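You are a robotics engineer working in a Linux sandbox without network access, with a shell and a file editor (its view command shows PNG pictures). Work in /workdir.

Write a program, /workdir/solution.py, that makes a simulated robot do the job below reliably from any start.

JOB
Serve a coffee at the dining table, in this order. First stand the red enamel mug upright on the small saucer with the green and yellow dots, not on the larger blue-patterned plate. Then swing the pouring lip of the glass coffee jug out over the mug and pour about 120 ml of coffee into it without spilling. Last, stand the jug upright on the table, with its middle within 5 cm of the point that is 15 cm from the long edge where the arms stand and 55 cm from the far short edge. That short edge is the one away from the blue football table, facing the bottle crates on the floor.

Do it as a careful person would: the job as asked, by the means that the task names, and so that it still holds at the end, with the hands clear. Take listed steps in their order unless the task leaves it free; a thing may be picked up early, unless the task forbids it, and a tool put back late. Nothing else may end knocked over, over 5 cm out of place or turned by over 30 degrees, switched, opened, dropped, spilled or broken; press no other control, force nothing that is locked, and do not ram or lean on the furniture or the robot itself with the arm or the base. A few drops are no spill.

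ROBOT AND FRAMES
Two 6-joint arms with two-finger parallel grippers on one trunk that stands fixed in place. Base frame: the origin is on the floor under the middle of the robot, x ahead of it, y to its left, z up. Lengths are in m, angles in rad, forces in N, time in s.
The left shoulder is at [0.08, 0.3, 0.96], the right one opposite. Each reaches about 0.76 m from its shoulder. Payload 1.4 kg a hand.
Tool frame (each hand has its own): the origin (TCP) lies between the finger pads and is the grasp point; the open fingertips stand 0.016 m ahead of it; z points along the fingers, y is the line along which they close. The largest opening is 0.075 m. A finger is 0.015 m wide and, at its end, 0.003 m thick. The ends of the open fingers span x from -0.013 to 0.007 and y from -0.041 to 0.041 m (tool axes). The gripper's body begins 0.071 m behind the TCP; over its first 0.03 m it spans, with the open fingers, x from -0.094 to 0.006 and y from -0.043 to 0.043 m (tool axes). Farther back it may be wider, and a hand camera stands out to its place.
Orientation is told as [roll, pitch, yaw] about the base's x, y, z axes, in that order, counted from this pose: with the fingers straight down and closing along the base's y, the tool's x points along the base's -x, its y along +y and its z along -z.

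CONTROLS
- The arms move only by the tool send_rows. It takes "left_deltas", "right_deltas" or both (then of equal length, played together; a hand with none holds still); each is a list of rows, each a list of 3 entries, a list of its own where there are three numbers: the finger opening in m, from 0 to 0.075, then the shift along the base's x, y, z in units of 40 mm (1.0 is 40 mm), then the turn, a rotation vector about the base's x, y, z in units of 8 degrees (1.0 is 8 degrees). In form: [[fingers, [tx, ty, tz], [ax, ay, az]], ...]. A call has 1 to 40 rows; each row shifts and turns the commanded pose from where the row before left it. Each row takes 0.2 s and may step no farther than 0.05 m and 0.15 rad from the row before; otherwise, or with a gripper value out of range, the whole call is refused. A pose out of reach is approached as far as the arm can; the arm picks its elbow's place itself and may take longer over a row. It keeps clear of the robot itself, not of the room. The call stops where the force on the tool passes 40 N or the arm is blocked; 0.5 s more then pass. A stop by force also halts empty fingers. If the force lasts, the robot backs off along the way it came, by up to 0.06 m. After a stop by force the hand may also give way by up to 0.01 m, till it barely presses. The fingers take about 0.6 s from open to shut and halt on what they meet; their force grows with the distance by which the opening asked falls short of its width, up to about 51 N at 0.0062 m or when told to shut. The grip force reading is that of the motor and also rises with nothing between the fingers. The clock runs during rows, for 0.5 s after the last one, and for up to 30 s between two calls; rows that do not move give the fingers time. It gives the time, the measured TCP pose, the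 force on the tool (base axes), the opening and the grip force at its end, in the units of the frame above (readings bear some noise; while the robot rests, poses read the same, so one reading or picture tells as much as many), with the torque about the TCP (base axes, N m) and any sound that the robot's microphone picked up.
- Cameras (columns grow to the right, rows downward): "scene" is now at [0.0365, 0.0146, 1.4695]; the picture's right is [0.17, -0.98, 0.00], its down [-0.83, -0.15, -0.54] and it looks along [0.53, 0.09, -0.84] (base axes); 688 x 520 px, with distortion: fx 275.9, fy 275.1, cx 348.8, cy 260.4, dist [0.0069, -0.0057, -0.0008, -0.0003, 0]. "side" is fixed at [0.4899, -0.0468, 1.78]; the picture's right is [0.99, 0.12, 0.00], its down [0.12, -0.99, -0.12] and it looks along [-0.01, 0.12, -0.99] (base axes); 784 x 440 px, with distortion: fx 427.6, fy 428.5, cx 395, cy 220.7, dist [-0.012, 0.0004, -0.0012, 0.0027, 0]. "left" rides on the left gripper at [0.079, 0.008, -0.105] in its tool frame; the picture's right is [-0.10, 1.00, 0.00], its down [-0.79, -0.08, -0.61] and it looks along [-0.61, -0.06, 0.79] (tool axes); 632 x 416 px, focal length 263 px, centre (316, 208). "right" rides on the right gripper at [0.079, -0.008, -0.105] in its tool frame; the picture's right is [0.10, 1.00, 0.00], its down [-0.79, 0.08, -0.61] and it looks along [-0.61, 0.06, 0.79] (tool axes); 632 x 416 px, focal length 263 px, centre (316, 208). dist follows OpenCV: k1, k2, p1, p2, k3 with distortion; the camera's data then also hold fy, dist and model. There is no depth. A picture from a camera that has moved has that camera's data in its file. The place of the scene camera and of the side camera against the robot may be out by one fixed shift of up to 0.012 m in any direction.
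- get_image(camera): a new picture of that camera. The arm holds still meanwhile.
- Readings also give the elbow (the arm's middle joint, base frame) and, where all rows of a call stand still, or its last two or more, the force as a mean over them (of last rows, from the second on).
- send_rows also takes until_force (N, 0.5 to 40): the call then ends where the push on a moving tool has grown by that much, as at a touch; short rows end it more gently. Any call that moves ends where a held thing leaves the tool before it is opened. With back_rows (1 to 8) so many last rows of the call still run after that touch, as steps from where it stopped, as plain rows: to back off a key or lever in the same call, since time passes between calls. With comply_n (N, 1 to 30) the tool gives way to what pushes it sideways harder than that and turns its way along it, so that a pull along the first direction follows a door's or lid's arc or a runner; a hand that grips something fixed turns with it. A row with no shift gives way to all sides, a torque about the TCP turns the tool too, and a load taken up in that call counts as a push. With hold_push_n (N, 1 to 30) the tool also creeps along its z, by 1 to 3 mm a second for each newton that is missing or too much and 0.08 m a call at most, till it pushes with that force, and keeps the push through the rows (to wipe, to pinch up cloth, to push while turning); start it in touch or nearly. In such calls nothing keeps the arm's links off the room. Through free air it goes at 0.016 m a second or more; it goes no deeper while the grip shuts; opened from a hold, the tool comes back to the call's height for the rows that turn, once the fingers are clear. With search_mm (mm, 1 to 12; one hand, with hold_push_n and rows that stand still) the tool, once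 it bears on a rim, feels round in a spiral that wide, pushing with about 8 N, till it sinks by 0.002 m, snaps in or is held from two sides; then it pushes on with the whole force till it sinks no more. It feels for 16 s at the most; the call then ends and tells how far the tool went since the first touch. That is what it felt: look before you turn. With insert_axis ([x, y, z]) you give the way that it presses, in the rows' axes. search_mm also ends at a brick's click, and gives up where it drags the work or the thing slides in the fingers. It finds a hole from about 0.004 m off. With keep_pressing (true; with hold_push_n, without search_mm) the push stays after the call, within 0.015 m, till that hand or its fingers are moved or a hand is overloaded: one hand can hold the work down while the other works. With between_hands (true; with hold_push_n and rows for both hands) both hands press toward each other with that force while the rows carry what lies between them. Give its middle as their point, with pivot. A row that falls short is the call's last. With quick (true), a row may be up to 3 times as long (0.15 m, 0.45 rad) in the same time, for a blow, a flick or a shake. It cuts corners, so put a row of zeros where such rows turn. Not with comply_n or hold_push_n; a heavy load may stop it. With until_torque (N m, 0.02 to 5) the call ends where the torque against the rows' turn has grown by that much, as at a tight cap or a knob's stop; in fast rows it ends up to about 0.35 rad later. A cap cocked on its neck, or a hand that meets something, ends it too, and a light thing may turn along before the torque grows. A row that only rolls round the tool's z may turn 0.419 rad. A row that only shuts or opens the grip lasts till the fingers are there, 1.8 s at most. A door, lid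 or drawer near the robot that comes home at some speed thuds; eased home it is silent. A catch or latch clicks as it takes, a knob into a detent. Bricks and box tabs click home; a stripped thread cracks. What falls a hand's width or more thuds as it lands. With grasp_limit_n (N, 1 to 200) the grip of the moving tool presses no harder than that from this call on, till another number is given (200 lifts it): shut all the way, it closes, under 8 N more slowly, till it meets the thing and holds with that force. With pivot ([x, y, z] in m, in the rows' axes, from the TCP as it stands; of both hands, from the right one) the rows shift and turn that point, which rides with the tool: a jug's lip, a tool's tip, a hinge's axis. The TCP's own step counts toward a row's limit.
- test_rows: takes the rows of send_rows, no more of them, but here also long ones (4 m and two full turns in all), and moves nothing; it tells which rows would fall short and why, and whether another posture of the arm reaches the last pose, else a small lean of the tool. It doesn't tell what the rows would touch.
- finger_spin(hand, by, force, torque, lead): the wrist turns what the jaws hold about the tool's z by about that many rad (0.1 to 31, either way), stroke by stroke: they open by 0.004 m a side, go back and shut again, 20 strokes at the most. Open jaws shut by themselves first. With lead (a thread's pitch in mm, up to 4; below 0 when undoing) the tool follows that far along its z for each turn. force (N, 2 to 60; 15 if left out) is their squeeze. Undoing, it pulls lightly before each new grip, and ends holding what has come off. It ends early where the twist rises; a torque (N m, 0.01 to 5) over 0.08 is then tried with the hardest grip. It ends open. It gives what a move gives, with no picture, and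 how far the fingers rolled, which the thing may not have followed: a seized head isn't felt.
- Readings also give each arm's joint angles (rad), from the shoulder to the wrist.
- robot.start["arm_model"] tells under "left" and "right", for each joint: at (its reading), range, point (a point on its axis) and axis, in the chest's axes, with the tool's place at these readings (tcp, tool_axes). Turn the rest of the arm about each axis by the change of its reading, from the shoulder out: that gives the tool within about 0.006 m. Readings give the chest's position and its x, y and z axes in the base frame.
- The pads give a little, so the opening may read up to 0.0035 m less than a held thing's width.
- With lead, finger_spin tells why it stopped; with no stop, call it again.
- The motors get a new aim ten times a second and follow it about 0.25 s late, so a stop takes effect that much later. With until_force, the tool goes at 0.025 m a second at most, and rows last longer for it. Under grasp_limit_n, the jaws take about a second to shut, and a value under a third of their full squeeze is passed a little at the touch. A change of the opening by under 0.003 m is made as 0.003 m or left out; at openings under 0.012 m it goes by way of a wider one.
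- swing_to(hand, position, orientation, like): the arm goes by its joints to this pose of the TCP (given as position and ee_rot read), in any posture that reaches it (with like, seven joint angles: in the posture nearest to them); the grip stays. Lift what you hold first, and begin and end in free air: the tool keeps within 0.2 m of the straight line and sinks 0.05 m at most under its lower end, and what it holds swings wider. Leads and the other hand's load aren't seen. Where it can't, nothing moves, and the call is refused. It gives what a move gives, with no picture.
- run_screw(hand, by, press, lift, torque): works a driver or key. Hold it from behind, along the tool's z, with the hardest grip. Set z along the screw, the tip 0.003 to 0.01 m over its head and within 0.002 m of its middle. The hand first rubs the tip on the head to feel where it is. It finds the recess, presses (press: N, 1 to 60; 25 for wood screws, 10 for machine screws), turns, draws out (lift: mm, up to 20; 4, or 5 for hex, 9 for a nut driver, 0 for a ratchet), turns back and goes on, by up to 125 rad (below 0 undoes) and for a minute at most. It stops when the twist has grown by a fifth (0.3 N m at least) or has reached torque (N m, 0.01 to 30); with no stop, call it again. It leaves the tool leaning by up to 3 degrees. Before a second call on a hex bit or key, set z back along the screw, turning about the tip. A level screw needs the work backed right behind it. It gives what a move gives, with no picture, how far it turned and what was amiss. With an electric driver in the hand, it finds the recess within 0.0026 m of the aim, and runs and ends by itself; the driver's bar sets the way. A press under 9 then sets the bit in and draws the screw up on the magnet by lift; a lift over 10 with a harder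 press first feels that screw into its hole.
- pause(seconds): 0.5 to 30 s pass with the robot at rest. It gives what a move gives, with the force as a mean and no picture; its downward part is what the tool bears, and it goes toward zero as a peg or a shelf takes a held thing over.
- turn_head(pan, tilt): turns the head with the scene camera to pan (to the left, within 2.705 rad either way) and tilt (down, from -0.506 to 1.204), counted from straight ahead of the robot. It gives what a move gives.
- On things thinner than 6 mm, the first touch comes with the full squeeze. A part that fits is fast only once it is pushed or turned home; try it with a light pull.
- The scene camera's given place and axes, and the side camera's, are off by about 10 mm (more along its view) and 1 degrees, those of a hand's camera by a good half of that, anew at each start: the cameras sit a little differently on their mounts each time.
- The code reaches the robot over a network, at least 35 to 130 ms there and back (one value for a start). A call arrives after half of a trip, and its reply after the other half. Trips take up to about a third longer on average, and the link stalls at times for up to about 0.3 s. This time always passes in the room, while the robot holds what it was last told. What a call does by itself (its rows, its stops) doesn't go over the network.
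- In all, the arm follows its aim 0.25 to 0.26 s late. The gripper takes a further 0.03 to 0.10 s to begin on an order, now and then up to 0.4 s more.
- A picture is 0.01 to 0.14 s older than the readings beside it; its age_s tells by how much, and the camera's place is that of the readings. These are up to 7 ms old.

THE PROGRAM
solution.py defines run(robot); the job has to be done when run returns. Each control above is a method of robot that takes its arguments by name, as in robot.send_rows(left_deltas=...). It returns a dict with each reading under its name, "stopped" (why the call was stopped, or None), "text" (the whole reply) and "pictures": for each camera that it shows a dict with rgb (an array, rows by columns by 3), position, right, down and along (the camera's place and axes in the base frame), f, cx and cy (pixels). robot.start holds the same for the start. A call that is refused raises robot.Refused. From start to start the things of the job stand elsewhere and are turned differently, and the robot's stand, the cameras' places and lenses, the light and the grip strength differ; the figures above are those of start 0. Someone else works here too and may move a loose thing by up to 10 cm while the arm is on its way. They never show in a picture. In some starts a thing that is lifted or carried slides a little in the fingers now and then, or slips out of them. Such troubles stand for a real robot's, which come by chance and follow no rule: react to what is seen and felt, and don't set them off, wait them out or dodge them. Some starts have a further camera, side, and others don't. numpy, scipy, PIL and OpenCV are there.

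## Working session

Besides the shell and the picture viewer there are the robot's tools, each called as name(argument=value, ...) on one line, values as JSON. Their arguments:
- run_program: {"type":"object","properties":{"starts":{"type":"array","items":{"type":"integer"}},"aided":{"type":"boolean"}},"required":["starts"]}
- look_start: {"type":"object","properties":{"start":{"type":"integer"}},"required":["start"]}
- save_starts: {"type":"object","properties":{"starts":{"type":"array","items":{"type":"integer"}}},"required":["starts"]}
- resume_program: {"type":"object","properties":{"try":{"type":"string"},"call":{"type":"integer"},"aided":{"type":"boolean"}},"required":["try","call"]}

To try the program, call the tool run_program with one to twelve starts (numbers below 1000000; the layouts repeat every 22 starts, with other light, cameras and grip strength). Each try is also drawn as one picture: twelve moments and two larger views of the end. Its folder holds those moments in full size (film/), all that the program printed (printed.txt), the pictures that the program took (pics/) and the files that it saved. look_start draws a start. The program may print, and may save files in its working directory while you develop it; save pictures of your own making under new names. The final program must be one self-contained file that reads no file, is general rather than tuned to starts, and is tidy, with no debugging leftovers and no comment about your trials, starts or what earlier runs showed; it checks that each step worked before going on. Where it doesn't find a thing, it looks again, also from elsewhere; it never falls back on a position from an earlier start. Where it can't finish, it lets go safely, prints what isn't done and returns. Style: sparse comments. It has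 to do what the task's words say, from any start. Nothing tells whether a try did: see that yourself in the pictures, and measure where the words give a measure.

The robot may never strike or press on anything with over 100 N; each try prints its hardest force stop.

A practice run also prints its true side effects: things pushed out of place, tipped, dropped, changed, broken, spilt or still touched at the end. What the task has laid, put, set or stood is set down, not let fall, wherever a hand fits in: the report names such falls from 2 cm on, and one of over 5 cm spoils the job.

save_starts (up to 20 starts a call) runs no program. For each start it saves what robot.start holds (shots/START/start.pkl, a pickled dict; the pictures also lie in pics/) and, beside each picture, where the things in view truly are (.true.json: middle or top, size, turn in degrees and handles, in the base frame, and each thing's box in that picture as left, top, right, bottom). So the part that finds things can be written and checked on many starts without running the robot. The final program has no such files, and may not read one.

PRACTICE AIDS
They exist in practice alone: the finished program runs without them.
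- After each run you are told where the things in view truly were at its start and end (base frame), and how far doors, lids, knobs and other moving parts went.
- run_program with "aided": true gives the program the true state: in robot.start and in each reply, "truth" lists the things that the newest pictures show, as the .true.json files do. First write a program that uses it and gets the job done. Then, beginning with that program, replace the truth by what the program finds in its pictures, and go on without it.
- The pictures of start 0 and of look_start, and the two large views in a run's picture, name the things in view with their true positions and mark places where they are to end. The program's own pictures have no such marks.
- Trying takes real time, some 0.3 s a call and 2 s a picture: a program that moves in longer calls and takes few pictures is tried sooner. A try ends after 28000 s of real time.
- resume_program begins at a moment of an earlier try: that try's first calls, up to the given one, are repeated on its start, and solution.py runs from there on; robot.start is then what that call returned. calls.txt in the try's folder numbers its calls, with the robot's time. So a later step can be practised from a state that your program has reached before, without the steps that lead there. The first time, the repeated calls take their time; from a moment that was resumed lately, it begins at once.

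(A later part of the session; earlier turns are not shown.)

```bash
cd /workdir && cat src/c_things.py src/d_rig.py
```

```text
# ---------------------------------------------------------------- the things
# Each has its origin under its middle. The mug's handle points along x, the jug's along -x.

TABLE_Z = 0.76
TABLE_AHEAD = np.array([0.82, -0.05, TABLE_Z])
TABLE_HALF, TABLE_LEG = np.array([0.42, 0.72]), np.array([0.335, 0.63])
MUG_RIM, MUG_TOP, MUG_BORE, MUG_FLOOR = 0.0394, 0.0783, 0.0365, 0.004
JUG_LIP = np.array([0.046, 0, 0.105])
SEAT, MIDDLE = 0.008 * Z, 0.04 * Z
ROD, ROD_Z, ROD_END = 0.0072, 0.0945, -0.1019


def mug_body(eye):
    facing, wall = heading(eye), line(0.012 * Z, 0.06 * Z, 8)
    return np.vstack([tube(*arc(MUG_RIM, MUG_TOP, facing, pi, 36), 0.0022, eye, DARK),
                      tube(*wall, np.interp(wall[0][:, 2], [0.01, 0.07], [0.0368, 0.0397]), eye, RED),
                      stroke(*arc(0.0376, 0.002, facing, 1.0, 14), Z, RED)])


def mug_handle(eye):
    corners = [(0.048, 0, 0.0615), (0.069, 0, 0.058), (0.072, 0, 0.036), (0.05, 0, 0.022)]
    return np.vstack([tube(*line(a, b, 4), 0.004, eye, RED) for a, b in zip(corners, corners[1:])])


def saucer_body(eye):
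    return np.vstack([hoop(0.078, 0.0225, 0, pi, 48, -1, COOL), tube(*arc(0.0475, 0.009, 0, pi, 12), 0.001, eye, DARK)])


def jug_belly(eye):
    wall = line(0.01 * Z, 0.04 * Z, 5)
    return np.vstack([tube(*wall, np.interp(wall[0][:, 2], [0.01, 0.04], [0.0488, 0.0559]), eye, DARK),
                      stroke(*arc(0.0457, 0.003, heading(eye), 0.9, 10), Z, DARK)])


def jug_body(eye):
    """The far side of the band shows only from above."""
    facing, out = heading(eye), np.hypot(*eye[:2])
    near = np.arccos(min(0.0502 / out, 1)) - 0.25
    far = [stroke(*arc(0.0502, 0.0863, facing + pi, 1.0, 12), Z, BLACK),
           stroke(*arc(0.0511, 0.1011, facing + pi, 1.2, 16), -Z, BLACK)]
    return np.vstack([stroke(*arc(0.0502, 0.0863, facing, near, 16), Z, BLACK),
                      stroke(*arc(0.0502, 0.1013, facing, near, 16), -Z, BLACK),
                      tube(*line(0.0863 * Z, 0.1013 * Z, 2), 0.0502, eye, BLACK), jug_belly(eye),
                      *(far if eye[2] > 0.1 + 0.35 * out else [])])


def jug_mouth(eye):
    """The jug tipped toward the eye: its band mirrors the table then, all but the top face."""
    facing = heading(eye)
    return np.vstack([hoop(0.0509, 0.1013, facing, pi, 48, -1, GREY), hoop(0.0472, 0.1013, facing + pi, 1.4, 14, 1, GREY),
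                      hoop(0.0445, 0.105, facing / 2, 0.8, 10, -1, DIM),
                      stroke(*arc(0.0502, 0.0863, facing + pi, 1.0, 10), Z, DARK), jug_belly(eye)])


def jug_handle(eye):
    x, z = ROD_END + 0.016, ROD_Z - 0.016
    points, tangents = (part[:, [0, 2, 1]] for part in arc(0.016, 0, 0.75 * pi, pi / 4, 4))
    return np.vstack([tube(*line((-0.056, 0, ROD_Z), (x, 0, ROD_Z), 6), ROD, eye, BLACK),
                      tube(points + [x, 0, z], tangents, ROD, eye, BLACK),
                      tube(*line((ROD_END, 0, z), (ROD_END, 0, 0.029), 8), ROD, eye, BLACK)])


# Likenesses take the logarithms of red, green and blue, less those of the table's wood.
def like_wood(r, g, b):
    return soft(abs(g - 0.55 * r - 0.45 * b), 0.06, 0.015) * soft(abs(r - b), 0.7, 0.4) * soft(r, -0.9, -0.5)


def like_enamel(r, g, b):
    return soft(r - 1.5 * g + 0.5 * b, 0.2, 0.45)


def like_china(r, g, b):
    return soft(b - r, 0.2, 0.4) * soft(b, 0.3, 0.55)


def like_dots(r, g, b):
    return soft(g - 0.45 * r - 0.55 * b, 0.02, 0.1) * soft(g, -0.2, 0.1)


def like_coffee(r, g, b):
    return soft(r, -0.3, -0.8) * soft(r - g, 0.15, 0.0)


class Thing:
    """What a thing looks like, the balls that hold it (body first), and where it was last seen.

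    Its wall is pinched at the radius and height `pinch`, where it leans inward by `lean`.
    """
    handle, pose, plain = None, None, 0.5

    def outline(self, eye):
        return np.vstack([self.body(eye), self.handle(eye)]) if self.handle else self.body(eye)


class Mug(Thing):
    name, body, handle = "mug", staticmethod(mug_body), staticmethod(mug_handle)
    weight, pinch, lean = 1.8, (0.038, 0.064), rad(-2)
    balls = np.array([[0, 0, 0.025, 0.045], [0, 0, 0.058, 0.045], [0.055, 0, 0.042, 0.028]])
    probes = [(like_enamel, np.vstack([ring(0.028, 0.012), ring(0.028, 0.04), ring(0.025, 0.07)]), 1.0),
              (like_enamel, ring(0.085, 0.04, 12), -1.0)]


class Saucer(Thing):
    name, body, plain = "saucer", staticmethod(saucer_body), 0.38
    balls = np.array([[*point, 0.025] for point in ring(0.058, 0.005, 10)])
    probes = [(like_china, ring(0.062, 0.016, 16), 0.6), (like_china, ring(0.095, 0.02, 16), -0.8),
              (like_dots, np.vstack([ring(0.012, 0.008, 6), ring(0.024, 0.008), ring(0.037, 0.008, 11)]), 0.6)]


class Jug(Thing):
    name, body, handle = "jug", staticmethod(jug_body), staticmethod(jug_handle)
    weight, pinch, lean = 8.2, (0.048, 0.088), rad(13)
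    balls = np.array([[0, 0, 0.04, 0.058], [0, 0, 0.075, 0.058], [-0.085, 0, 0.088, 0.026], [-0.1, 0, 0.045, 0.02]])
    probes = [(like_coffee, np.vstack([ring(0.04, 0.012), ring(0.03, 0.03), ring(0.05, 0.094, 12)]), 1.0),
              (like_coffee, ring(0.1, 0.05, 12), -1.0)]


def top_grid(pitch):
    x, y = (np.arange(pitch - half, half, pitch) for half in TABLE_HALF)
    return np.stack(np.broadcast_arrays(x[:, None], y, 0.0), -1).reshape(-1, 3)


def tones(view, table):
    logs, spots = np.log(view.rgb + 8), view.project(table(top_grid(0.03)))
    if view.shows(spots).sum() < 10:
        return np.zeros((3,) + logs.shape[:2], np.float32)
    return np.moveaxis(logs - np.median(view.colours(spots[view.shows(spots)], logs), 0), -1, 0)


def probe(view, image, points):
    pixels = view.project(points)
    return view.colours(pixels, image) * view.shows(pixels)


def step_strength(inner, outer):
    """How plainly wood gives way to something else, at each of several distances from an edge."""
    return soft(norm(inner - outer), 0.2, 1.2).min(0)


def rough_table(view, tone, wood, colour):
    """The top's direction from its planks; its place from its edges and its two near legs."""
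    r, g, b = tone
    cells = np.stack(np.broadcast_arrays(*np.ogrid[-0.7:0.7:0.005, -1.3:1.3:0.005], 0.0), -1)
    middle = cells[70:210, 160:360] + TABLE_AHEAD
    slope = np.gradient(view.colours(view.project(middle), g))
    doubled = (slope[0] + 1j * slope[1]) ** 2 * cv2.erode(probe(view, wood, middle), np.ones((3, 3)))
    frame = upright(TABLE_AHEAD, np.angle((doubled / (abs(doubled) + 0.001)).sum()) / 2)

    pixels = view.project(frame(cells))
    flat, woody, shown = view.colours(pixels, colour), view.colours(pixels, wood), view.shows(pixels)
    score, half = 0, np.rint(TABLE_HALF / 0.005).astype(int)
    for axis, sign in ((0, -1), (0, 1), (1, -1), (1, 1)):
        inner, outer = (np.array([np.roll(flat, s * sign * k, axis) for k in (1, 2, 4)]) for s in (1, -1))
        edge = step_strength(inner, outer) * np.roll(woody, 4 * sign, axis) * np.roll(shown, -4 * sign, axis)
        length, play = np.ones((2, 2), int)
        length[axis], play[1 - axis] = 2 * half[1 - axis], 7
        side = cv2.blur(cv2.dilate(edge, np.ones(play[::-1])), length.tolist(), borderType=cv2.BORDER_CONSTANT)
        score = score + np.roll(side, -sign * half[axis], axis)
    dark = soft(g, -0.2, -0.9) * soft(r - b, -0.4, -0.2)
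    legs = sum(probe(view, dark, frame(cells - depth * Z)) for depth in (0.4, 0.52, 0.64)) / 3
    legs -= np.maximum(np.roll(legs, 30, 1), np.roll(legs, -30, 1))
    for sign in (-1, 1):
        score += 0.5 * np.roll(legs.clip(0), np.rint(TABLE_LEG * [1, sign] / 0.005).astype(int), (0, 1))
    inside = (abs(cells[..., :2]) < [0.28, 0.58]).all(-1)
    return frame @ Pose(cells[inside][score[inside].argmax()])


def find_table(view):
    """The table top as a rectangle of colour steps. It also levels the camera's pose."""
    r, g, b = tone = tones(view, Pose(TABLE_AHEAD))
    wood = cv2.blur(like_wood(r, g, b), (5, 5))
    colour = cv2.medianBlur(np.dstack([(g - 0.55 * r - 0.45 * b) / 0.05, g / 0.2, (r - b) / 0.25]), 3)
    start = rough_table(view, tone, wood, colour)
    corners = np.r_[TABLE_HALF, 0] * [[-1, -1, 0], [1, -1, 0], [1, 1, 0], [-1, 1, 0], [-1, -1, 0]]
    edge, onward = np.hstack([line(a, b, 50) for a, b in zip(corners, corners[1:])])

    def placed(v):
        table = upright(start.p + v[..., :3] * [1, 1, 0], start.yaw + v[..., 5])
        return table, (table + v[..., :3] * Z).turned(turn(v[..., 3:] * [1, 1, 0]), view.pose.p)

    spread, dice = np.array([0.03, 0.03, 0.012, 0.012, 0.012, 0.025]), np.random.default_rng(0)
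    best = spread * dice.normal(size=(40, 6))
    for blur in np.geomspace(0.012, 0.001, 16):
        tries = dice.multivariate_normal(best.mean(0), 1.6 * np.cov(best.T), 240)
        offsets = np.multiply.outer(np.outer([1, -1], blur + np.array([0.003, 0.009, 0.017])), np.cross(Z, onward))
        pixels = view.project(placed(tries)[1][:, None]((edge + offsets)[:, :, None]))
        seen = view.shows(pixels).all((0, 1)) * view.colours(pixels[0, -1], wood)
        steps = np.array([[view.colours(line_of_pixels, colour) for line_of_pixels in side] for side in pixels])
        merit = (step_strength(*steps) * seen).mean(-1)
        best = tries[np.argsort(0.003 * norm(tries / spread) ** 2 - merit)[:40]]
    table, seen = placed(best.mean(0))
    view.pose = table @ seen.inverse @ view.pose
    return Fit(table, np.median(merit))


def candidates(view, table, thing, count=3):
    """The places on the table whose colours are most like the thing's."""
    places, colours = table(top_grid(0.01)), tones(view, table)
    score = sum(weight * probe(view, like(*colours), places[:, None] + points).mean(1)
                for like, points, weight in thing.probes)
    found = []
    while len(found) < count and score.max() > 0.3:
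        best = places[score.argmax()]
        found.append(Fit(Pose(best), score.max()))
        score[norm(places - best) < 0.06] = 0
    return found


def contrast(view, outline, pose):
    seen = trace(view, outline, pose)
    if not len(seen.points):
        return 0.0
    inner, outer = (view.colours(seen.pixels + s * seen.normals) for s in (-1.5, 1.5))
    return np.clip((shade(inner, seen.tints) - shade(outer, seen.tints)) / (outer.mean(1) + 25), -0.3, 0.3).sum()


def with_handle(view, thing, pose):
    """The pose turned about its own axis to where the handle shows best."""
    if not thing.handle:
        return pose
    turns = [pose @ upright(0 * Z, yaw) for yaw in rad(np.arange(0, 360, 3))]
    return max(turns, key=lambda turned: contrast(view, thing.handle, turned))


# How far to search in pixels and in yaw, the shift and turn to expect, and how often to shake a poor fit loose.
Search = namedtuple("Search", "window yaws spread shakes")
FROM_ABOVE = Search(12, [0], np.array([0.02, 0.02, 0.003, 0.02, 0.02, 0.02]), 0)
FIRST_LOOK = Search(90, [0, -0.09, 0.09], np.array([0.03, 0.03, 0.03, 0.06, 0.06, 0.12]), 30)
NEXT_LOOK = Search(22, [0], np.array([0.006, 0.006, 0.006, 0.04, 0.04, 0.04]), 20)


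def fit_near(view, outline, guess, search):
    """The best fit near a guess; the farther from it a fit lies, the more it has to show."""
    def judged(start):
        fit = refine([view], outline, start, search.spread, prior=Pose(start.p, guess.R))
        if not fit.pose:
            return fit
        change = np.r_[fit.pose(CENTRE) - guess(CENTRE), turn_vector(fit.pose.R @ guess.R.T)] / search.spread
        return Fit(fit.pose, fit.quality - min(0.015 * change @ change, 0.12))

    ranges = np.arange(-3, 4) * search.window / 4000
    starts = [start for yaw in search.yaws
              for start in sweep(view, outline, guess @ upright(0 * Z, yaw), search.window, ranges, 5)]
    best, dice = best_of(map(judged, [guess, *starts])), np.random.default_rng(0)
    for _ in range(search.shakes):
        if best.pose and best.quality < 0.58:
            centre, (shift, twist) = best.pose(CENTRE), dice.normal(size=(2, 3))
            shaken = best.pose.turned(turn(twist * search.spread[3:]), centre) + 0.002 * shift
            best = best_of([best, judged(shaken + 0.04 * dice.normal() * (centre - view.pose.p))])
    return best


def coffee_in_jug(view, pose):
    """The height of the coffee, from the far edge of its surface."""
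    def surface(z):
        radius = np.interp(z, [0.01, 0.04, 0.05, 0.086], [0.0488, 0.0559, 0.0555, 0.047])
        return lambda eye: stroke(*arc(radius, z, heading(eye) + pi, 1.1, 30), -Z, DARK)

    heights = np.arange(0.02, 0.075, 0.0005)
    steps = np.array([contrast(view, surface(z), pose) for z in heights])
    return np.average(heights, weights=(steps - 0.7 * steps.max()).clip(1e-9))


def coffee_in_mug(view, pose):
    """The millilitres in the mug, from how far down its far wall is red."""
    heights = np.arange(0.07, MUG_FLOOR, -0.0002)
    facing = heading(pose.inverse(view.pose.p))
    wall = pose(ring(MUG_BORE, 0, 72)[27:45] @ turn(Z, facing + pi).T + along(Z, heights)[:, None])
    r, g, _ = np.moveaxis(view.colours(view.project(wall)), -1, 0)
    red = np.median((r - g) / (r + g + 20), axis=1)
    wet = heights[red < 0.45 * np.maximum.accumulate(red)]
    return 1e6 * pi * MUG_BORE ** 2 * (wet.max(initial=MUG_FLOOR) - MUG_FLOOR)

# ---------------------------------------------------------------- the robot

def step(a, b):
    return b.p - a.p, turn_vector(b.R @ a.R.T)


def stepped(pose, shift, twist):
    return Pose(pose.p + shift, turn(twist) @ pose.R)


def eased(knots, speed, spin, most):
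    """Poses 0.2 s apart along straight legs, easing in and out; speed in m/s, spin in rad/s."""
    legs = [step(a, b) for a, b in zip(knots, knots[1:])]
    times = np.cumsum([0] + [max(norm(shift) / speed, norm(twist) / spin, 1e-3) for shift, twist in legs])
    ramp = min(3, int(times[-1] / 0.4))
    count = min(int(np.ceil(times[-1] / 0.2)) + ramp, most)
    pace = np.minimum(np.minimum(np.arange(1, count + 1), np.arange(count, 0, -1)), ramp + 1)
    path = []
    for t in times[-1] * np.cumsum(pace) / pace.sum():
        i = min(np.searchsorted(times, t), len(legs)) - 1
        part = (t - times[i]) / (times[i + 1] - times[i])
        path.append(stepped(knots[i], part * legs[i][0], part * legs[i][1]))
    return path


class Arm:
    """One arm. It keeps track of the commanded pose, which leads the measured one under a load."""

    def __init__(self, rig, hand):
        self.rig, self.hand = rig, hand
        self.opening, self.gripped, self.load = OPEN, OPEN, NO_LOAD
        self.command = self.aim = self.pose
        self.twist, self.offset = Pose(), 0 * Z
        self.mount, self.lens, self.failures = camera_mount(hand), None, []

    @property
    def pose(self):
        rolled = Rotation.from_euler("xyz", self.rig.state[self.hand + "_ee_rot"]).as_matrix()
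        return Pose(self.rig.state[self.hand + "_position"], rolled @ FINGERS_DOWN)

    @property
    def width(self):
        return self.rig.state[self.hand + "_width"]

    @property
    def wedged(self):
        """The angle by which a handle has tipped between the fingers, from how far it has pushed them apart."""
        return 50 * max(0.0, self.width - self.gripped)

    @property
    def laden(self):
        return self.load.weight > 0 and self.width > 0.001

    def own(self, poses):
        """Tool poses from the head's view of the table, as this arm found things to lie when it gripped."""
        return poses @ self.twist + self.offset

    def common(self, pose):
        """The reverse of `own`."""
        return (pose + -self.offset) @ self.twist.inverse

    def check_hold(self):
        if abs(self.width - self.gripped) > 0.0035:
            raise Trouble(f"the load has slipped in the {self.hand} hand")

    def trust(self, poses):
        """Less than 1 where the fingers would point as they did when something went wrong."""
        return np.prod([1 - 0.5 * soft(norm(poses.up - way), 0.5, 0.1) for way in self.failures], 0)

    def send(self, commands):
        """Play commanded poses, one a row."""
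        rows = []
        for command in commands:
            shift, twist = step(self.command, command)
            parts = int(max(norm(shift) / 0.049, norm(twist) / 0.148)) + 1
            rows += [[self.opening, (shift / parts / 0.04).tolist(), (twist / parts / rad(8)).tolist()]] * parts
            self.command = command
        for i in range(0, len(rows), 40):
            reply = self.rig.call("send_rows", **{self.hand + "_deltas": rows[i:i + 40]})
            if reply["stopped"]:
                self.command = self.aim = self.pose
                raise Trouble(f"the {self.hand} arm stopped: {reply['stopped']}")
            if any("out of reach" in key for key in reply):
                self.aim = self.pose
                self.command = braced(self.hand, self.aim, self.load)
                if self.laden:
                    raise Trouble(f"the {self.hand} arm fell short with its load")
                return

    def course(self, poses, speed, spin, most=80):
        path = eased([self.aim, *poses], speed, spin, most)
        self.aim = path[-1]
        return [braced(self.hand, pose, self.load) for pose in path]

    def taking_up(self, rows):
        """Commands that keep the tool in place while its load grows from nothing."""
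        weights = np.linspace(0, self.load.weight, rows + 1)
        return [braced(self.hand, self.aim, Load(weight, self.load.middle)) for weight in weights]

    def move(self, *poses, speed=0.22, spin=0.7):
        commands = self.course(poses, speed, spin)
        self.send(commands + commands[-1:])

    def nudge(self, pose):
        """Move by what the measured pose lacks of `pose`."""
        self.move(stepped(self.aim, *step(self.pose, pose)), speed=0.05, spin=0.25)

    def settle(self, pose, within=0.0015):
        """Work off what friction leaves of a move."""
        for _ in range(3):
            shift, twist = step(self.pose, pose)
            if norm(shift) > within or norm(twist) > 8 * within:
                self.nudge(pose)

    def grip(self, opening):
        self.opening = opening
        self.send([self.command] * 4)
        self.gripped = self.width

    def calibrate(self, pictures):
        """Find the camera on the hand, and what it can see past the open fingers."""
        fit = fit_mount(self.hand, pictures)
        if fit.quality > 0.3:
            self.mount = fit.pose
        self.lens = View(pictures[-1])
        self.lens.pose = self.mount
        for solid in hand_solids(OPEN):
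            self.lens.cover(solid)

    def look(self):
        view = View(self.rig.picture(self.hand))
        view.hand = view.pose @ camera_mount(self.hand).inverse
        view.pose = view.hand @ self.mount
        for solid in hand_solids(self.width):
            view.cover(view.hand(solid))
        return view


class Rig:
    def __init__(self, robot):
        self.robot, self.state = robot, dict(robot.start)
        self.arms = [Arm(self, hand) for hand in SIDE]
        self.head_mount = Pose()

    def other(self, arm):
        return self.arms[arm is self.arms[0]]

    def call(self, control, **arguments):
        try:
            reply = getattr(self.robot, control)(**arguments)
        except self.robot.Refused as refusal:
            raise Trouble(f"{control} was refused: {refusal}") from refusal
        self.state.update(reply)
        return reply

    def picture(self, camera):
        return self.robot.get_image(camera=camera)["pictures"][camera]

    def look(self, pan, tilt=0.85):
        if norm(np.subtract(self.state["head pan, tilt"], [pan, tilt])) > 0.02:
            self.call("turn_head", pan=float(pan), tilt=tilt)
        view = View(self.picture("scene"))
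        view.pose = view.pose @ self.head_mount
        for arm in self.arms:
            view.cover_balls(arm_balls(arm.hand, arm.pose) + [0, 0, 0, 0.015])
        return view
```

```bash
cd /workdir && cat src/e_plan.py; ls runs/061_start45 runs/061_start45/pics | head -40
```

```text
# ---------------------------------------------------------------- planning
# An ease is 1 well within reach and clear of everything, and below 0 where a pose cannot be had.

HEAD_POLE = np.array([[0, 0, z, 0.07] for z in np.arange(0.9, 1.6, 0.1)])
TRUNK_FRONT = 0.22
HOPELESS = 50
PROGRESS = np.linspace(0, 1, 11)
STAND_OFF, LIFT = 0.085, 0.016
READY_TILT, LEAN = rad(25), rad(14)
FULCRUM = np.array([-0.056, 0, ROD_Z - ROD])


def strain(ease):
    return 9 * (1 - np.clip(ease, -1, 1)) ** 3 + HOPELESS * (ease < 0)


class Room:
    """The space left by the table, the job's things, the arms, and all else on the table that is not wood.

    What a view does not show is taken over from the room as it was before.
    """

    def __init__(self, rig, table, view, things, before):
        self.rig, self.table, self.things = rig, table, things
        self.corner = np.r_[-TABLE_HALF - 0.1, 0]
        cells = self.corner + 0.01 * np.moveaxis(np.indices((105, 165, 30)), 0, -1)
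        top, balls = table(cells[:, :, 0]), np.vstack([thing.pose.place(thing.balls) for thing in things])
        view.cover_balls(balls - [0, 0, 0, 0.01])
        stood = np.min([norm(top - thing.pose.p) for thing in things], 0) < 0.06
        self.unseen = ~view.shows(view.project(top)) & ~stood & (before.unseen if before else True)

        view.cover_balls(balls + [0, 0, 0, 0.014])
        r, g, b = tones(view, table)
        foreign = np.float32(cv2.blur(np.hypot((g - 0.55 * r - 0.45 * b) / 0.08, (r - b) / 0.22), (3, 3)) > 1)
        foreign = cv2.morphologyEx(foreign, cv2.MORPH_OPEN, np.ones((3, 3)))
        solid = (probe(view, foreign, table(cells)) > 0.5) & (abs(cells) < [*TABLE_HALF - 0.03, 0.16]).all(-1)
        solid[..., 0] = binary_opening(solid[..., 0], np.ones((2, 2))) & (top[..., 0] > TRUNK_FRONT)
        bowls = binary_opening(solid[..., 7], np.ones((9, 9)))
        solid[bowls, :8] = True
        self.solid = np.where(view.shows(view.project(table(cells))), solid, before.solid) if before else solid
        self.distances = 0.01 * distance_transform_edt(~np.logical_and.accumulate(self.solid, 2))

    def cells(self, points):
        return np.moveaxis(self.table.inverse(points) - self.corner, -1, 0) / 0.01

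    def doubt(self, stands):
        """The cost of standing a thing where the table has not been seen."""
        feet = self.cells(stands.p[..., None, :] + ring(0.045, 0, 12))[:2]
        return 14 * map_coordinates(np.float32(self.unseen), feet, order=1, mode="nearest").mean(-1)

    def clearance(self, balls, skip=(), extra=HEAD_POLE):
        clutter = map_coordinates(self.distances, self.cells(balls[..., :3]), order=1, mode="nearest") - balls[..., 3]
        known = [thing.pose.place(thing.balls) for thing in self.things if thing not in skip]
        return np.minimum(clutter.min(-1), gap(balls, np.vstack([*known, extra])))

    def arm_clearance(self, arm, poses, skip=()):
        balls, other = arm_balls(arm.hand, poses), self.rig.other(arm)
        local = self.table.inverse(balls[..., :3])
        outside = np.concatenate([abs(local[..., :2]) - TABLE_HALF, local[..., 2:]], -1).clip(0)
        robot = np.vstack([HEAD_POLE, arm_balls(other.hand, other.pose)])
        return np.minimum((norm(outside) - balls[..., 3]).min(-1), self.clearance(balls, skip, robot))

    def ease(self, arm, poses, skip=(), load=NO_LOAD):
        reach = slack(arm.hand, arm.own(poses), load)
        return np.minimum(reach / 0.2, self.arm_clearance(arm, poses, skip) / 0.03).clip(max=1) * arm.trust(poses)

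    def elbow_room(self, thing, poses, skip=()):
        """How far a thing stays from all others and from the table's edges."""
        inside = (TABLE_HALF - abs(self.table.inverse(poses.p)[..., :2])).min(-1) - 0.04
        return np.minimum(self.clearance(poses.place(thing.balls), (thing, *skip)), inside)

    def squeeze(self, thing, routes, skip=()):
        """The cost of routes that pass nearer to something than they begin and end."""
        room = self.elbow_room(thing, routes, skip)
        wanted = np.minimum(np.minimum(room[..., :1], room[..., -1:]), 0.03)
        return 150 * (wanted - room).clip(0).max(-1)


def backed_off(grip, distance=STAND_OFF):
    """On the way to a grip, along the middle line of the wedge-shaped fingers."""
    return grip @ Pose([-min(0.36 * distance, 0.018), 0, -distance])


def free_way(room, arm, goal):
    """Poses along a swing of the joints, bent as little as keeps the arm clear."""
    first, last = (joints_for(arm.hand, pose)[0] for pose in (arm.aim, goal))
    t = np.linspace(0, 1, 21)[:, None]
    bends = np.stack(combinations((0, -0.25, -0.5, 0.25), (0, -0.12, -0.25, -0.5, -0.8), (0, -0.2, 0.3, 0.6),
                                  (0, 0.4), [0], [0]), 1)
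    angles = first + t * (last - first) + sin(pi * t) * bends[:, None]
    poses = chain(arm.hand, angles)[0]
    clear = room.arm_clearance(arm, poses)
    gone = np.pad(norm(np.diff(poses.p, axis=1)).cumsum(1), ((0, 0), (1, 0)))
    wanted = np.minimum(np.minimum(clear[:, :1] + 0.3 * gone, clear[:, -1:] + 0.3 * (gone[:, -1:] - gone)), 0.05)
    limits = np.minimum(angles - np.maximum(JOINT_LOW, [-3, -3, 0.35, -3, -3, -3]), JOINT_HIGH - angles).min(-1)
    cost = 100 * (wanted - clear).clip(0).max(1) + norm(bends) + HOPELESS * (limits[:, 1:-1].min(1) < 0)
    return [*poses[cost.argmin(), 1:-1], goal]


def routes_from(start, places, turns, bows):
    """Routes of an upright thing, each bowed out of the straight line."""
    line_to = start.p + PROGRESS[:, None] * (places - start.p)[..., None, :]
    return upright(line_to + sin(pi * PROGRESS)[:, None] * bows[:, None], start.yaw + np.outer(turns, PROGRESS))


def bowed_routes(room, thing, places, turns, costs, skip=()):
    """The cheapest routes of a thing to any of these places and turns."""
    i, bow = combinations(np.arange(len(turns)), (0, -0.04, -0.08, 0.04))
    routes = routes_from(thing.pose, (places + 0 * level(turns))[i], turns[i], along(room.table.R[:, 0], bow))
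    costs = costs[i] + 8 * abs(bow) + room.squeeze(thing, routes + LIFT * Z, skip)
    best = np.argsort(costs)[:24]
    return routes[best], costs[best]


Stroke = namedtuple("Stroke", "cost arm grip route whole")


def remoteness(thing, stands):
    """The cost of having to take a thing up by its rim at these poses."""
    rims = stands.p + thing.pinch[1] * Z
    reach = np.max([slack(hand, Pose(rims, pointing(bearing(hand, rims), rad(42)))) for hand in SIDE], 0)
    return 4 * soft(reach, 0.4, -0.2) ** 2


def plan_stroke(room, thing, routes, costs):
    """The pinch on the rim that takes a thing farthest along one of its routes."""
    side, dip, angle = combinations((-1, 1), rad([34, 42, 50, 58, 68]), rad(np.arange(0, 360, 10)))
    grips = Pose(thing.pinch[0] * level(angle + side * pi / 2) + thing.pinch[1] * Z,
                 turn(level(angle), side * thing.lean) @ pointing(angle, dip))
    short = 1.5 + 5 * (1 - PROGRESS) + room.doubt(routes) + remoteness(thing, routes)
    short += HOPELESS * (room.elbow_room(thing, routes) < 0.015)
    short[:, 0], short[:, -1] = HOPELESS, 0
    strokes, awkward = [], 3 * (dip - rad(54)) ** 2 + 5 * (dip < rad(40))
    for arm in room.rig.arms:
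        tools = thing.pose @ grips
        first = np.min([room.ease(arm, tools, [thing]), room.ease(arm, backed_off(tools), [thing]),
                        gap(grips.place(HAND_BALLS), thing.balls[2:]) / 0.012], 0)
        fit = np.argsort(strain(first) + awkward)[:80]
        held = grips[fit][:, None]
        ease = room.ease(arm, (routes + LIFT * Z)[:, None] @ held, [thing], Load(thing.weight, held.inverse(MIDDLE)))
        ease = np.minimum(np.minimum.accumulate(ease, -1), first[fit, None])
        cost = (costs[:, None] + short)[:, None] + strain(ease) + awkward[fit, None]
        route, grip, end = np.unravel_index(cost.argmin(), cost.shape)
        strokes.append(Stroke(cost.min(), arm, held[grip, 0], routes[route, :end + 1], PROGRESS[end] == 1))
    return min(strokes, key=lambda stroke: stroke.cost)


def plan_watch(room, arm, target, wanted, busy, blockers, lowest, facing=None):
    """A pose from which this hand's camera sees the wanted points, clear of the busy balls; and its cost."""
    yaw, elevation, distance, aside, roll = combinations(
        bearing(arm.hand, target) + rad(np.arange(-90, 91, 10)), lowest + rad([0, 6, 12]), (0.25, 0.3, 0.35, 0.41),
        (-0.45, 0, 0.45), rad([-75, -50, -25, 0, 25, 50, 75]))
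    sight = Pose(target, pointing(yaw, elevation, roll)).back(distance)
    poses = sight @ Pose(R=turn(X, aside) @ turn(Y, rad(15))) @ Pose(-arm.mount.p)
    cost = 5 * (distance - 0.25) + 0.6 * abs(aside) + 0.3 * abs(roll) + (elevation - lowest)
    if facing is not None:
        cost += 4 * (abs(wrap(yaw - facing)) - rad(55)).clip(0) ** 2 + HOPELESS * (abs(wrap(yaw - facing)) > rad(95))
    cost += strain(np.minimum(slack(arm.hand, poses) / 0.15, room.clearance(arm_balls(arm.hand, poses)) / 0.04))
    keep = np.argsort(cost)[:800]
    poses, sight, cost = poses[keep], sight[keep], cost[keep]
    cost += strain((gap(arm_balls(arm.hand, poses), busy) - 0.055) / 0.07) + strain(arm.trust(poses))
    cost += 6 * (1 - arm.lens.shows(arm.lens.project(poses.inverse[:, None](wanted))).mean(1))
    cost += 60 * (-gap(sight.place(np.outer(np.arange(0.03, 0.2, 0.03), [0, 0, 1, 0.15])), blockers)).clip(0)
    return poses[cost.argmin()], cost.min()


def handle_grip(hand, dip):
    """Fingers above and below the whole of the handle's top bar, from the side that faces the robot."""
    axes = turn(X, dip) @ pointing(-pi / 2, 0, -pi / 2) @ turn(Y, rad(-27))
    return as_right(hand, Pose([-0.0845, 0, ROD_Z], axes).back(-0.024))


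def tipped(angle):
    """The jug tipped forward over the lower finger."""
    return Pose().turned(turn(Y, angle), FULCRUM)


def pouring(rim, azimuth, tilt):
    """The jug's pose with its lip over the mug, as low as its belly allows."""
    height = np.interp(tilt, rad([25, 40, 48, 55, 65, 75]), [0.125, 0.078, 0.063, 0.055, 0.046, 0.041])
    return Pose(rim + along(Z, height) - 0.008 * level(azimuth), turn(Z, azimuth) @ turn(Y, tilt)) @ Pose(-JUG_LIP)


def pour_poses(rim, azimuth):
    """The jug's poses from its arrival to the steepest tilt."""
    jugs = pouring(rim, azimuth, np.r_[READY_TILT, READY_TILT, rad([43, 55, 68, 78])])
    return jugs @ tipped(np.r_[-READY_TILT - LEAN, np.zeros(5)])


def lowest_of_rim(jug):
    return jug(JUG_LIP * Z) + JUG_LIP[0] * unit(jug.up[2] * jug.up - Z)


def pour_costs(room, arm, jug, rim, grip, azimuths):
    """The arm stalls where it has to rest with too much sag, so that counts as well."""
    tools = pour_poses(rim, azimuths[:, None]) @ grip
    load = Load(jug.weight, grip.inverse(MIDDLE))
    sag = norm(braced(arm.hand, tools, load).p - tools.p)[:, :4].max(1)
    return strain(np.minimum(room.ease(arm, tools, [jug], load).min(1), (0.073 - sag) / 0.014))


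def watch_pour(room, arm, jug, rim, grip, azimuth):
    jugs = pour_poses(rim, azimuth)
    hands = arm_balls(arm.hand, jugs @ grip)
    busy = np.concatenate([hands, jugs.place(jug.balls)], 1).reshape(-1, 4)
    wanted = np.vstack([rim + ring(0.05, 0, 12), jugs[2](ring(0.05, 0.094)), jugs[2](ring(0.05, 0.02))])
    return plan_watch(room, room.rig.other(arm), rim, wanted, busy, hands[2], rad(47), azimuth + pi)


Pour = namedtuple("Pour", "cost arm grip azimuth")


def plan_pour(room, jug, rim):
    """Which hand pours, with which grip and toward where, so that the other can watch."""
    options = []
    for arm in room.rig.arms:
        azimuths = -SIDE[arm.hand] * rad(np.arange(0, 150, 3))
        for dip in rad([0, 8, 16]):
            grip = handle_grip(arm.hand, dip)
            costs = pour_costs(room, arm, jug, rim, grip, azimuths) + 3.5 * (arm.hand == "left") - dip
            options += [Pour(cost, arm, grip, azimuth) for cost, azimuth in zip(costs, azimuths) if cost < HOPELESS]
    best = Pour(HOPELESS, None, None, None)
    for option in sorted(options, key=lambda option: option.cost)[:32]:
        if option.cost + 1 < best.cost:
            cost = option.cost + watch_pour(room, option.arm, jug, rim, option.grip, option.azimuth)[1]
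            best = option._replace(cost=cost) if cost < best.cost else best
    if not best.arm:
        raise Trouble("neither hand can pour where the mug stands")
    return best


def stand_costs(room, arm, jug, grip, stands, lean=LEAN):
    """The cost of taking the jug up, or setting it down, by its handle at these poses."""
    tools, load = stands @ grip, Load(jug.weight, grip.inverse(MIDDLE))
    return strain(np.min([room.ease(arm, backed_off(tools), [jug]), room.ease(arm, tools, [jug], load),
                          room.ease(arm, stands @ tipped(-lean) @ grip + 0.06 * Z, [jug], load)], 0))


def free_stands(room, jug, place):
    """Poses for the jug at and around a place, and how cramped each one is."""
    x, y, yaw = combinations(np.arange(-4, 5) * 0.03, np.arange(-8, 9) * 0.04, rad(np.arange(-180, 180, 10)))
    stands = upright(place + np.c_[x, y, 0 * x] @ room.table.R.T, yaw)
    spare = room.elbow_room(jug, stands)
    return stands[spare > 0.005], 60 * (0.035 - spare[spare > 0.005]).clip(0)


def plan_carry(room, arm, jug, grip, stand, over, lean=LEAN):
    """The jug's poses from just above its stand to over the mug, and their cost.

    It leans back on the way, so that it stays on the fingers and keeps its coffee should the grip give.
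    """
    rise, bow, hop = combinations((0.04, 0.08, 0.12), (0, -0.05, 0.05), (0, 0.04))
    bows = along(room.table.R[:, 0], bow) + along(Z, hop)
    routes = routes_from(stand, over.p, wrap(over.yaw - stand.yaw) + 0 * bow, bows)
    routes = (routes + along(Z, np.outer(rise, 1 - PROGRESS))) @ tipped(-lean)
    ease = room.ease(arm, routes @ grip, [jug], Load(jug.weight, grip.inverse(MIDDLE))).min(1)
    cost = strain(ease) + room.squeeze(jug, routes) + 6 * (rise + abs(bow) + hop)
    return [stand @ tipped(-lean) + 0.03 * Z, *routes[cost.argmin()]], cost.min()
runs/061_start45:
calls.txt
film
film.png
log.pkl
pics
printed.txt
solution.py
trace.txt

runs/061_start45/pics:
000_left.json
000_left.png
000_right.json
000_right.png
000_scene.json
000_scene.png
000_side.json
000_side.png
001_left.json
001_left.png
003_left.json
003_left.png
005_left.json
005_left.png
006_right.json
006_right.png
009_right.json
009_right.png
011_right.json
011_right.png
013_scene.json
013_scene.png
014_scene.json
014_scene.png
017_left.json
017_left.png
021_left.json
021_left.png
026_left.json
```

View /workdir/runs/061_start45/film.png

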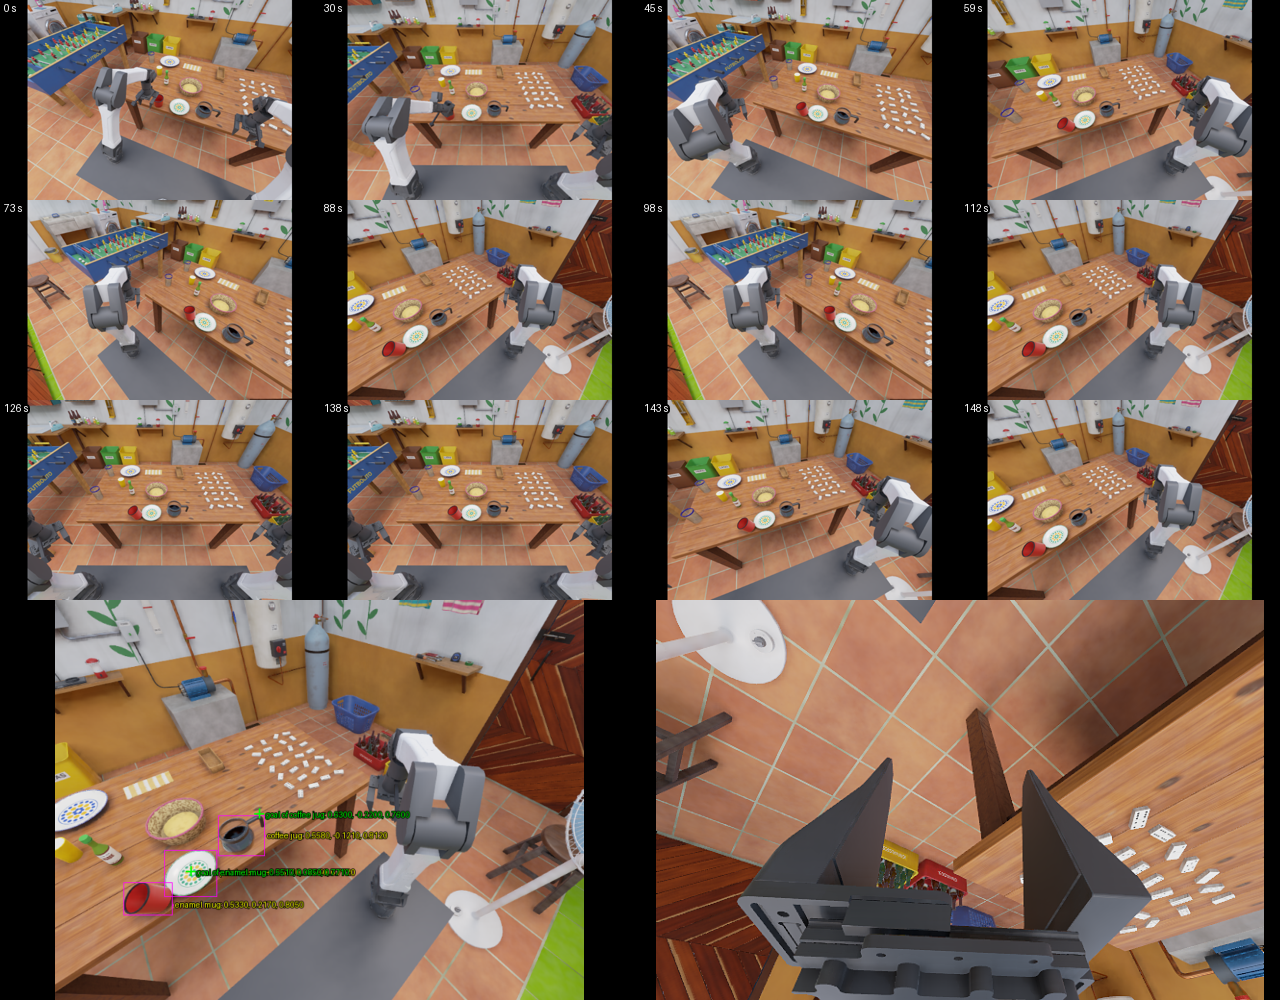

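```bash
cd /workdir && grep -v "  see\|  ml" runs/061_start49/trace.txt | cut -c1-220; cat dev/show.py; cat dev/hook.py
```

```text
[5 4s] mount left q0.89
[10 8s] mount right q0.90
[12 10s] table (0.864 -0.070 0.760 y0 t0) q0.42
[13 10s] survey mug(0.509 0.300 0.760 y-48 t0) saucer(0.536 0.097 0.760 y0 t0) jug(0.581 -0.160 0.760 y144 t0) goal [ 0.594 -0.24 ] depth 46.7
[13 10s] shift mug left cost 0.3 dip 50 head -46 -> (0.536 0.097 0.768 y-3 t0) True
[18 22s] >>> the mug is not where it was expected
[21 28s] survey mug(0.605 0.291 0.760 y-48 t0) saucer(0.536 0.097 0.760 y0 t0) jug(0.581 -0.160 0.760 y144 t0) goal [ 0.594 -0.24 ] depth 46.8
[21 28s] shift mug left cost 0.3 dip 50 head 10 -> (0.536 0.097 0.768 y-3 t0) True
[35 47s] took mug left w 0.0068 off [3 1 0] [-0. -0.  0.] offset [16 21 -6]
[36 53s] carried left w 0.0061 err [ 0 -1  6] [-1. -0. -0.] gap 6 F [-3.3, 2.8, -1.5]
[50 79s] survey mug(0.539 0.087 0.768 y-9 t0) saucer(0.535 0.097 0.760 y0 t0) jug(0.581 -0.160 0.760 y144 t0) goal [ 0.594 -0.24 ] depth 46.8
[50 79s] plan right cost 2.7 az 60 dip 0
[50 79s] shift jug right cost 4.7 dip 48 head 79 -> (0.611 -0.080 0.760 y130 t0) True
[64 100s] took jug right w 0.0067 off [-1 -3  3] [-2.  1.  1.] offset [21 16  3]
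[67 109s] carried right w 0.0355 err [ 0  2 -7] [-0.  1. -0.] gap 8 F [6.0, 1.2, 0.5]
[69 114s] survey mug(0.539 0.087 0.768 y-9 t0) saucer(0.535 0.097 0.760 y0 t0) jug(0.604 -0.084 0.760 y126 t0) goal [ 0.594 -0.24 ] depth 45.4
[69 114s] plan right cost 2.7 az 60 dip 0
[82 136s] took jug right w 0.0153 off [ 2  3 -1] [-1. -1. -0.] offset [16 11  5]
[83 143s] carried right w 0.0146 err [ 0 -2 12] [ 1. -1.  0.] gap 50 F [-2.8, -4.4, -3.8]
[86 150s]   lip q0.51 [  3 -10 122] tilt 26.9 guess 24.1 true [  8 -17 116] tilt 29
[88 155s]   lip q0.57 [ -6 -12  88] tilt 42.1 guess 41.0 true [ -3 -13  86] tilt 43
[90 158s]   lip q0.58 [ -4 -11  71] tilt 43.0 guess 43.3 true [ -2 -10  71] tilt 44
[90 158s] dose 75 had 0.0 onset 54.9 rest 44.0 felt 39.4 seen 43.0 true 44 w 0.0146 gap 43
[92 163s]   lip q0.56 [-6 -6 66] tilt 42.9 guess 43.2 true [-3 -4 66] tilt 45
[94 166s]   lip q0.57 [-5 -8 70] tilt 48.0 guess 46.8 true [-4 -5 72] tilt 48
[96 168s]   lip q0.57 [-5 -8 70] tilt 48.1 guess 48.0 true [-3 -5 72] tilt 48
[98 170s]   lip q0.57 [-5 -6 66] tilt 48.3 guess 48.2 true [-3 -4 67] tilt 48
[98 170s] dose 45.0 had 76.2 onset 61.1 rest 49.1 felt 43.6 seen 48.3 true 48 w 0.0146 gap 34
[105 198s] carried right w 0.0364 err [ 0 -3 -8] [-0.  1.  0.] gap 8 F [-1.3, -0.3, -0.6]
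[107 203s] survey mug(0.539 0.087 0.768 y-177 t0) saucer(0.534 0.097 0.760 y0 t0) jug(0.600 -0.425 0.760 y51 t0) goal [ 0.594 -0.24 ] depth 33.8
[107 203s] shift jug right cost 1.4 dip 48 head 16 -> (0.603 -0.229 0.760 y51 t0) True
[122 224s] took jug right w 0.0056 off [ 2 -5 -1] [ 0.  0. -2.] offset [20 18  3]
[123 228s] !! [('stopp', 'stopped in row 15 (right hand): the held thing left the tool; the commanded pose is now the measured one')]
[123 228s] >>> the right arm stopped: stopped in row 15 (right hand): the held thing left the tool; the commanded pose is now the measured one
[127 236s] survey mug(0.539 0.087 0.768 y-177 t0) saucer(0.535 0.097 0.760 y0 t0) jug(0.603 -0.345 0.760 y45 t0) goal [ 0.594 -0.24 ] depth 34.3
[127 236s] shift jug right cost 0.8 dip 48 head -30 -> (0.604 -0.230 0.760 y45 t0) True
[140 254s] took jug right w 0.0072 off [-1 -1  2] [-1.  1.  2.] offset [26 20  0]
[143 264s] carried right w 0.0364 err [ 3 -1 -6] [0. 0. 0.] gap 7 F [6.7, 2.0, 0.7]
[145 269s] survey mug(0.539 0.087 0.768 y-177 t0) saucer(0.534 0.097 0.760 y0 t0) jug(0.612 -0.233 0.760 y42 t0) goal [ 0.594 -0.24 ] depth 34.4
[145 269s] >>> END cpu 46 ml [0, 76] 114
import sys,pickle; import numpy as np
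from PIL import Image, ImageDraw
out=[]
for a in sys.argv[1:]:
    if a.startswith('runs'): L=pickle.load(open(a+'/log.pkl','rb')); name=a[5:]
    else:
        cam,P=list(L[int(a)][1]['pictures'].items())[0]
        im=Image.fromarray(np.uint8(P['rgb'])); out.append((im.rotate(180) if cam in('left','right') else im,name+' '+a))
cols=1 if len(out)==1 else 2 if len(out) in(2,4) else 3 if len(out)<10 else 4
w=int(min(695,1500/cols)); h=max(int(im.height*w/im.width) for im,_ in out)
M=Image.new('RGB',(w*cols,h*((len(out)+cols-1)//cols)))
for i,(im,t) in enumerate(out):
    im=im.resize((w,int(im.height*w/im.width)),Image.BICUBIC); ImageDraw.Draw(im).text((3,3),t,fill=(255,255,0)); M.paste(im,(w*(i%cols),h*(i//cols)))
M.save('v/a.png')

import pickle as _pk, time as _time, traceback as _tb, sys as _sys, builtins as _bi
np.set_printoptions(precision=3,suppress=True,linewidth=200)
class Spy:
    def __init__(s,robot):
        s._r=robot; s.start=robot.start; s.Refused=robot.Refused; s.log=[('start',dict(robot.start))]; s.T={}; s.t=0; s._note(robot.start)
    def _note(s,r):
        s.t=r.get('time',s.t)
        for t in r.get('truth',[]) or []: s.T[t['name']]=t
    def __getattr__(s,n):
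        f=getattr(s._r,n)
        def g(**k):
            r=f(**k); d=dict(r); d['args']=k; s.log.append(('pic' if n=='get_image' else n,d)); s._note(r)
            odd=[(key[:5],str(r[key])[:110]) for key in r if ('reach' in key or 'sound' in key or key=='stopped') and r[key]]
            if odd: _p('!!',odd)
            return r
        return g
_S=None; _L=[]; _POUR=[]
def _p(*a): _L.append(' '.join(map(str,('[%d %.0fs]'%(len(_S.log)-1,_S.t),*a))))
def print(*a): _p('>>>',*a); _bi.print('[%d]'%(len(_S.log)-1),*a)
def _D(x): return int(round(np.degrees(x)))
def _PS(p): return '(%.3f %.3f %.3f y%d t%d)'%(*p.p,_D(p.yaw),_D(p.tilt))
def _mm(v): return np.round(np.asarray(v)*1000).astype(int)
def _wrap(cls,name,after=None,before=None):
    f=getattr(cls,name) if cls else globals()[name]
    def g(*a,**k):
        if before: before(*a,**k)
        r=f(*a,**k)
        if after: after(r,*a,**k)
        return r
    setattr(cls,name,g) if cls else globals().__setitem__(name,g)
_Q=[0]; _SEEN={}; _J=[None]
_wrap(None,'fit_near',lambda r,*a,**k:_Q.__setitem__(0,r.quality))
_wrap(None,'fit_mount',lambda r,h,p:_p('mount',h,'q%.2f'%r.quality))
_wrap(None,'find_table',lambda r,v:_p('table',_PS(r.pose),'q%.2f'%r.quality))
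_wrap(Job,'survey',lambda r,j:(_J.__setitem__(0,j),_p('survey',*[t.name+_PS(t.pose) for t in j.things],'goal',j.table(JUG_GOAL)[:2],'depth %.1f'%(1e3*j.depths[-1]))))
def _true(n):
    t=_S.T[n]
    if n=='coffee jug': return Pose(t['centre'],turn(Z,rad(t['yaw']+90))@turn(Y,rad(t['tilt'])))@Pose([0.0275,0,-0.0525])
    return upright([*t['centre'][:2],t['foot_top_z'][0]],rad(t['yaw']))@Pose([-0.0185*(n=='enamel mug'),0,0])
_see=see
def see(v,t,o,g,w):
    try: r=_see(v,t,o,g,w)
    except Trouble: _p('  see FAIL',t.name,'q%.2f'%_Q[0]); raise
    _SEEN[t.name]=r
    if t.name=='jug' and o is jug_mouth:
        x='true %s tilt %s'%(_mm(_true('coffee jug')(JUG_LIP)-_true('enamel mug')(MUG_TOP*Z)),_S.T['coffee jug']['tilt']) if 'coffee jug' in _S.T else ''
        _p('  lip q%.2f'%_Q[0],_mm(lowest_of_rim(r)-_J[0].mug.pose(MUG_TOP*Z)),'tilt %.1f'%np.degrees(r.tilt),'guess %.1f'%np.degrees(g.tilt),x)
    else: _p('  see',t.name,'q%.2f'%_Q[0],_mm(r.p-g.p),'y%d'%_D(wrap(r.yaw-g.yaw)),'t%.1f'%np.degrees(r.tilt),*([_mm(_SEEN['mug'].p-r(SEAT))] if t.name=='saucer' else []))
    return r
_wrap(Job,'take',lambda r,j,a,t,g,*x:_p('took',t.name,a.hand,'w',a.width,'off',_mm(r.p-g.p),np.round(np.degrees(turn_vector(r.R@g.R.T))),'offset',_mm(a.offset)))
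_wrap(Job,'shift',None,lambda j,t,s,*x:_p('shift',t.name,s.arm.hand,'cost %.1f'%s.cost,'dip',_D(np.arcsin(-s.grip.up[2])),'head',_D(heading((t.pose@s.grip).up)),'->',_PS(s.route[-1]),s.whole))
_wrap(Job,'carry',lambda r,j,a,*x,**k:_p('carried',a.hand,'w',a.width,'err',_mm(a.pose.p-a.aim.p),np.round(np.degrees(step(a.aim,a.pose)[1])),'gap',_mm(norm(a.pose.p-a.command.p)),'F',j.rig.state[a.hand+'_contact_force']))
_wrap(None,'plan_pour',lambda r,*a:_p('plan',r.arm.hand,'cost %.1f'%r.cost,'az',_D(r.azimuth),'dip',_D(np.arcsin(-r.grip.up[2]))))
_wrap(None,'coffee_in_mug',lambda r,*a:_p('  ml %.1f'%r))
def _dose(j,a,h,az,rest,amount):
    _POUR.append(round(j.poured))
    _p('dose',np.round(amount),'had %.1f'%j.poured,'onset %.1f'%np.degrees(j.onset),'rest %.1f'%np.degrees(rest),'felt %.1f'%np.degrees((a.common(a.pose)@h.inverse).tilt),'seen %.1f'%np.degrees(_SEEN['jug'].tilt),'true',_S.T.get('coffee jug',{}).get('tilt'),'w',a.width,'gap',_mm(norm(a.pose.p-a.command.p)))
_wrap(Job,'dose',None,_dose)
_run=run
def run(robot):
    global _S
    _S=Spy(robot); t0=_time.process_time()
    try: _run(_S)
    except Exception: _tb.print_exc(file=_sys.stdout)
    finally:
        _pk.dump(_S.log,open('log.pkl','wb')); print('END cpu %.0f'%(_time.process_time()-t0),'ml',_POUR,_J[0] and round(_J[0].poured)); open('trace.txt','w').write('\n'.join(_L)+'\n')
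```

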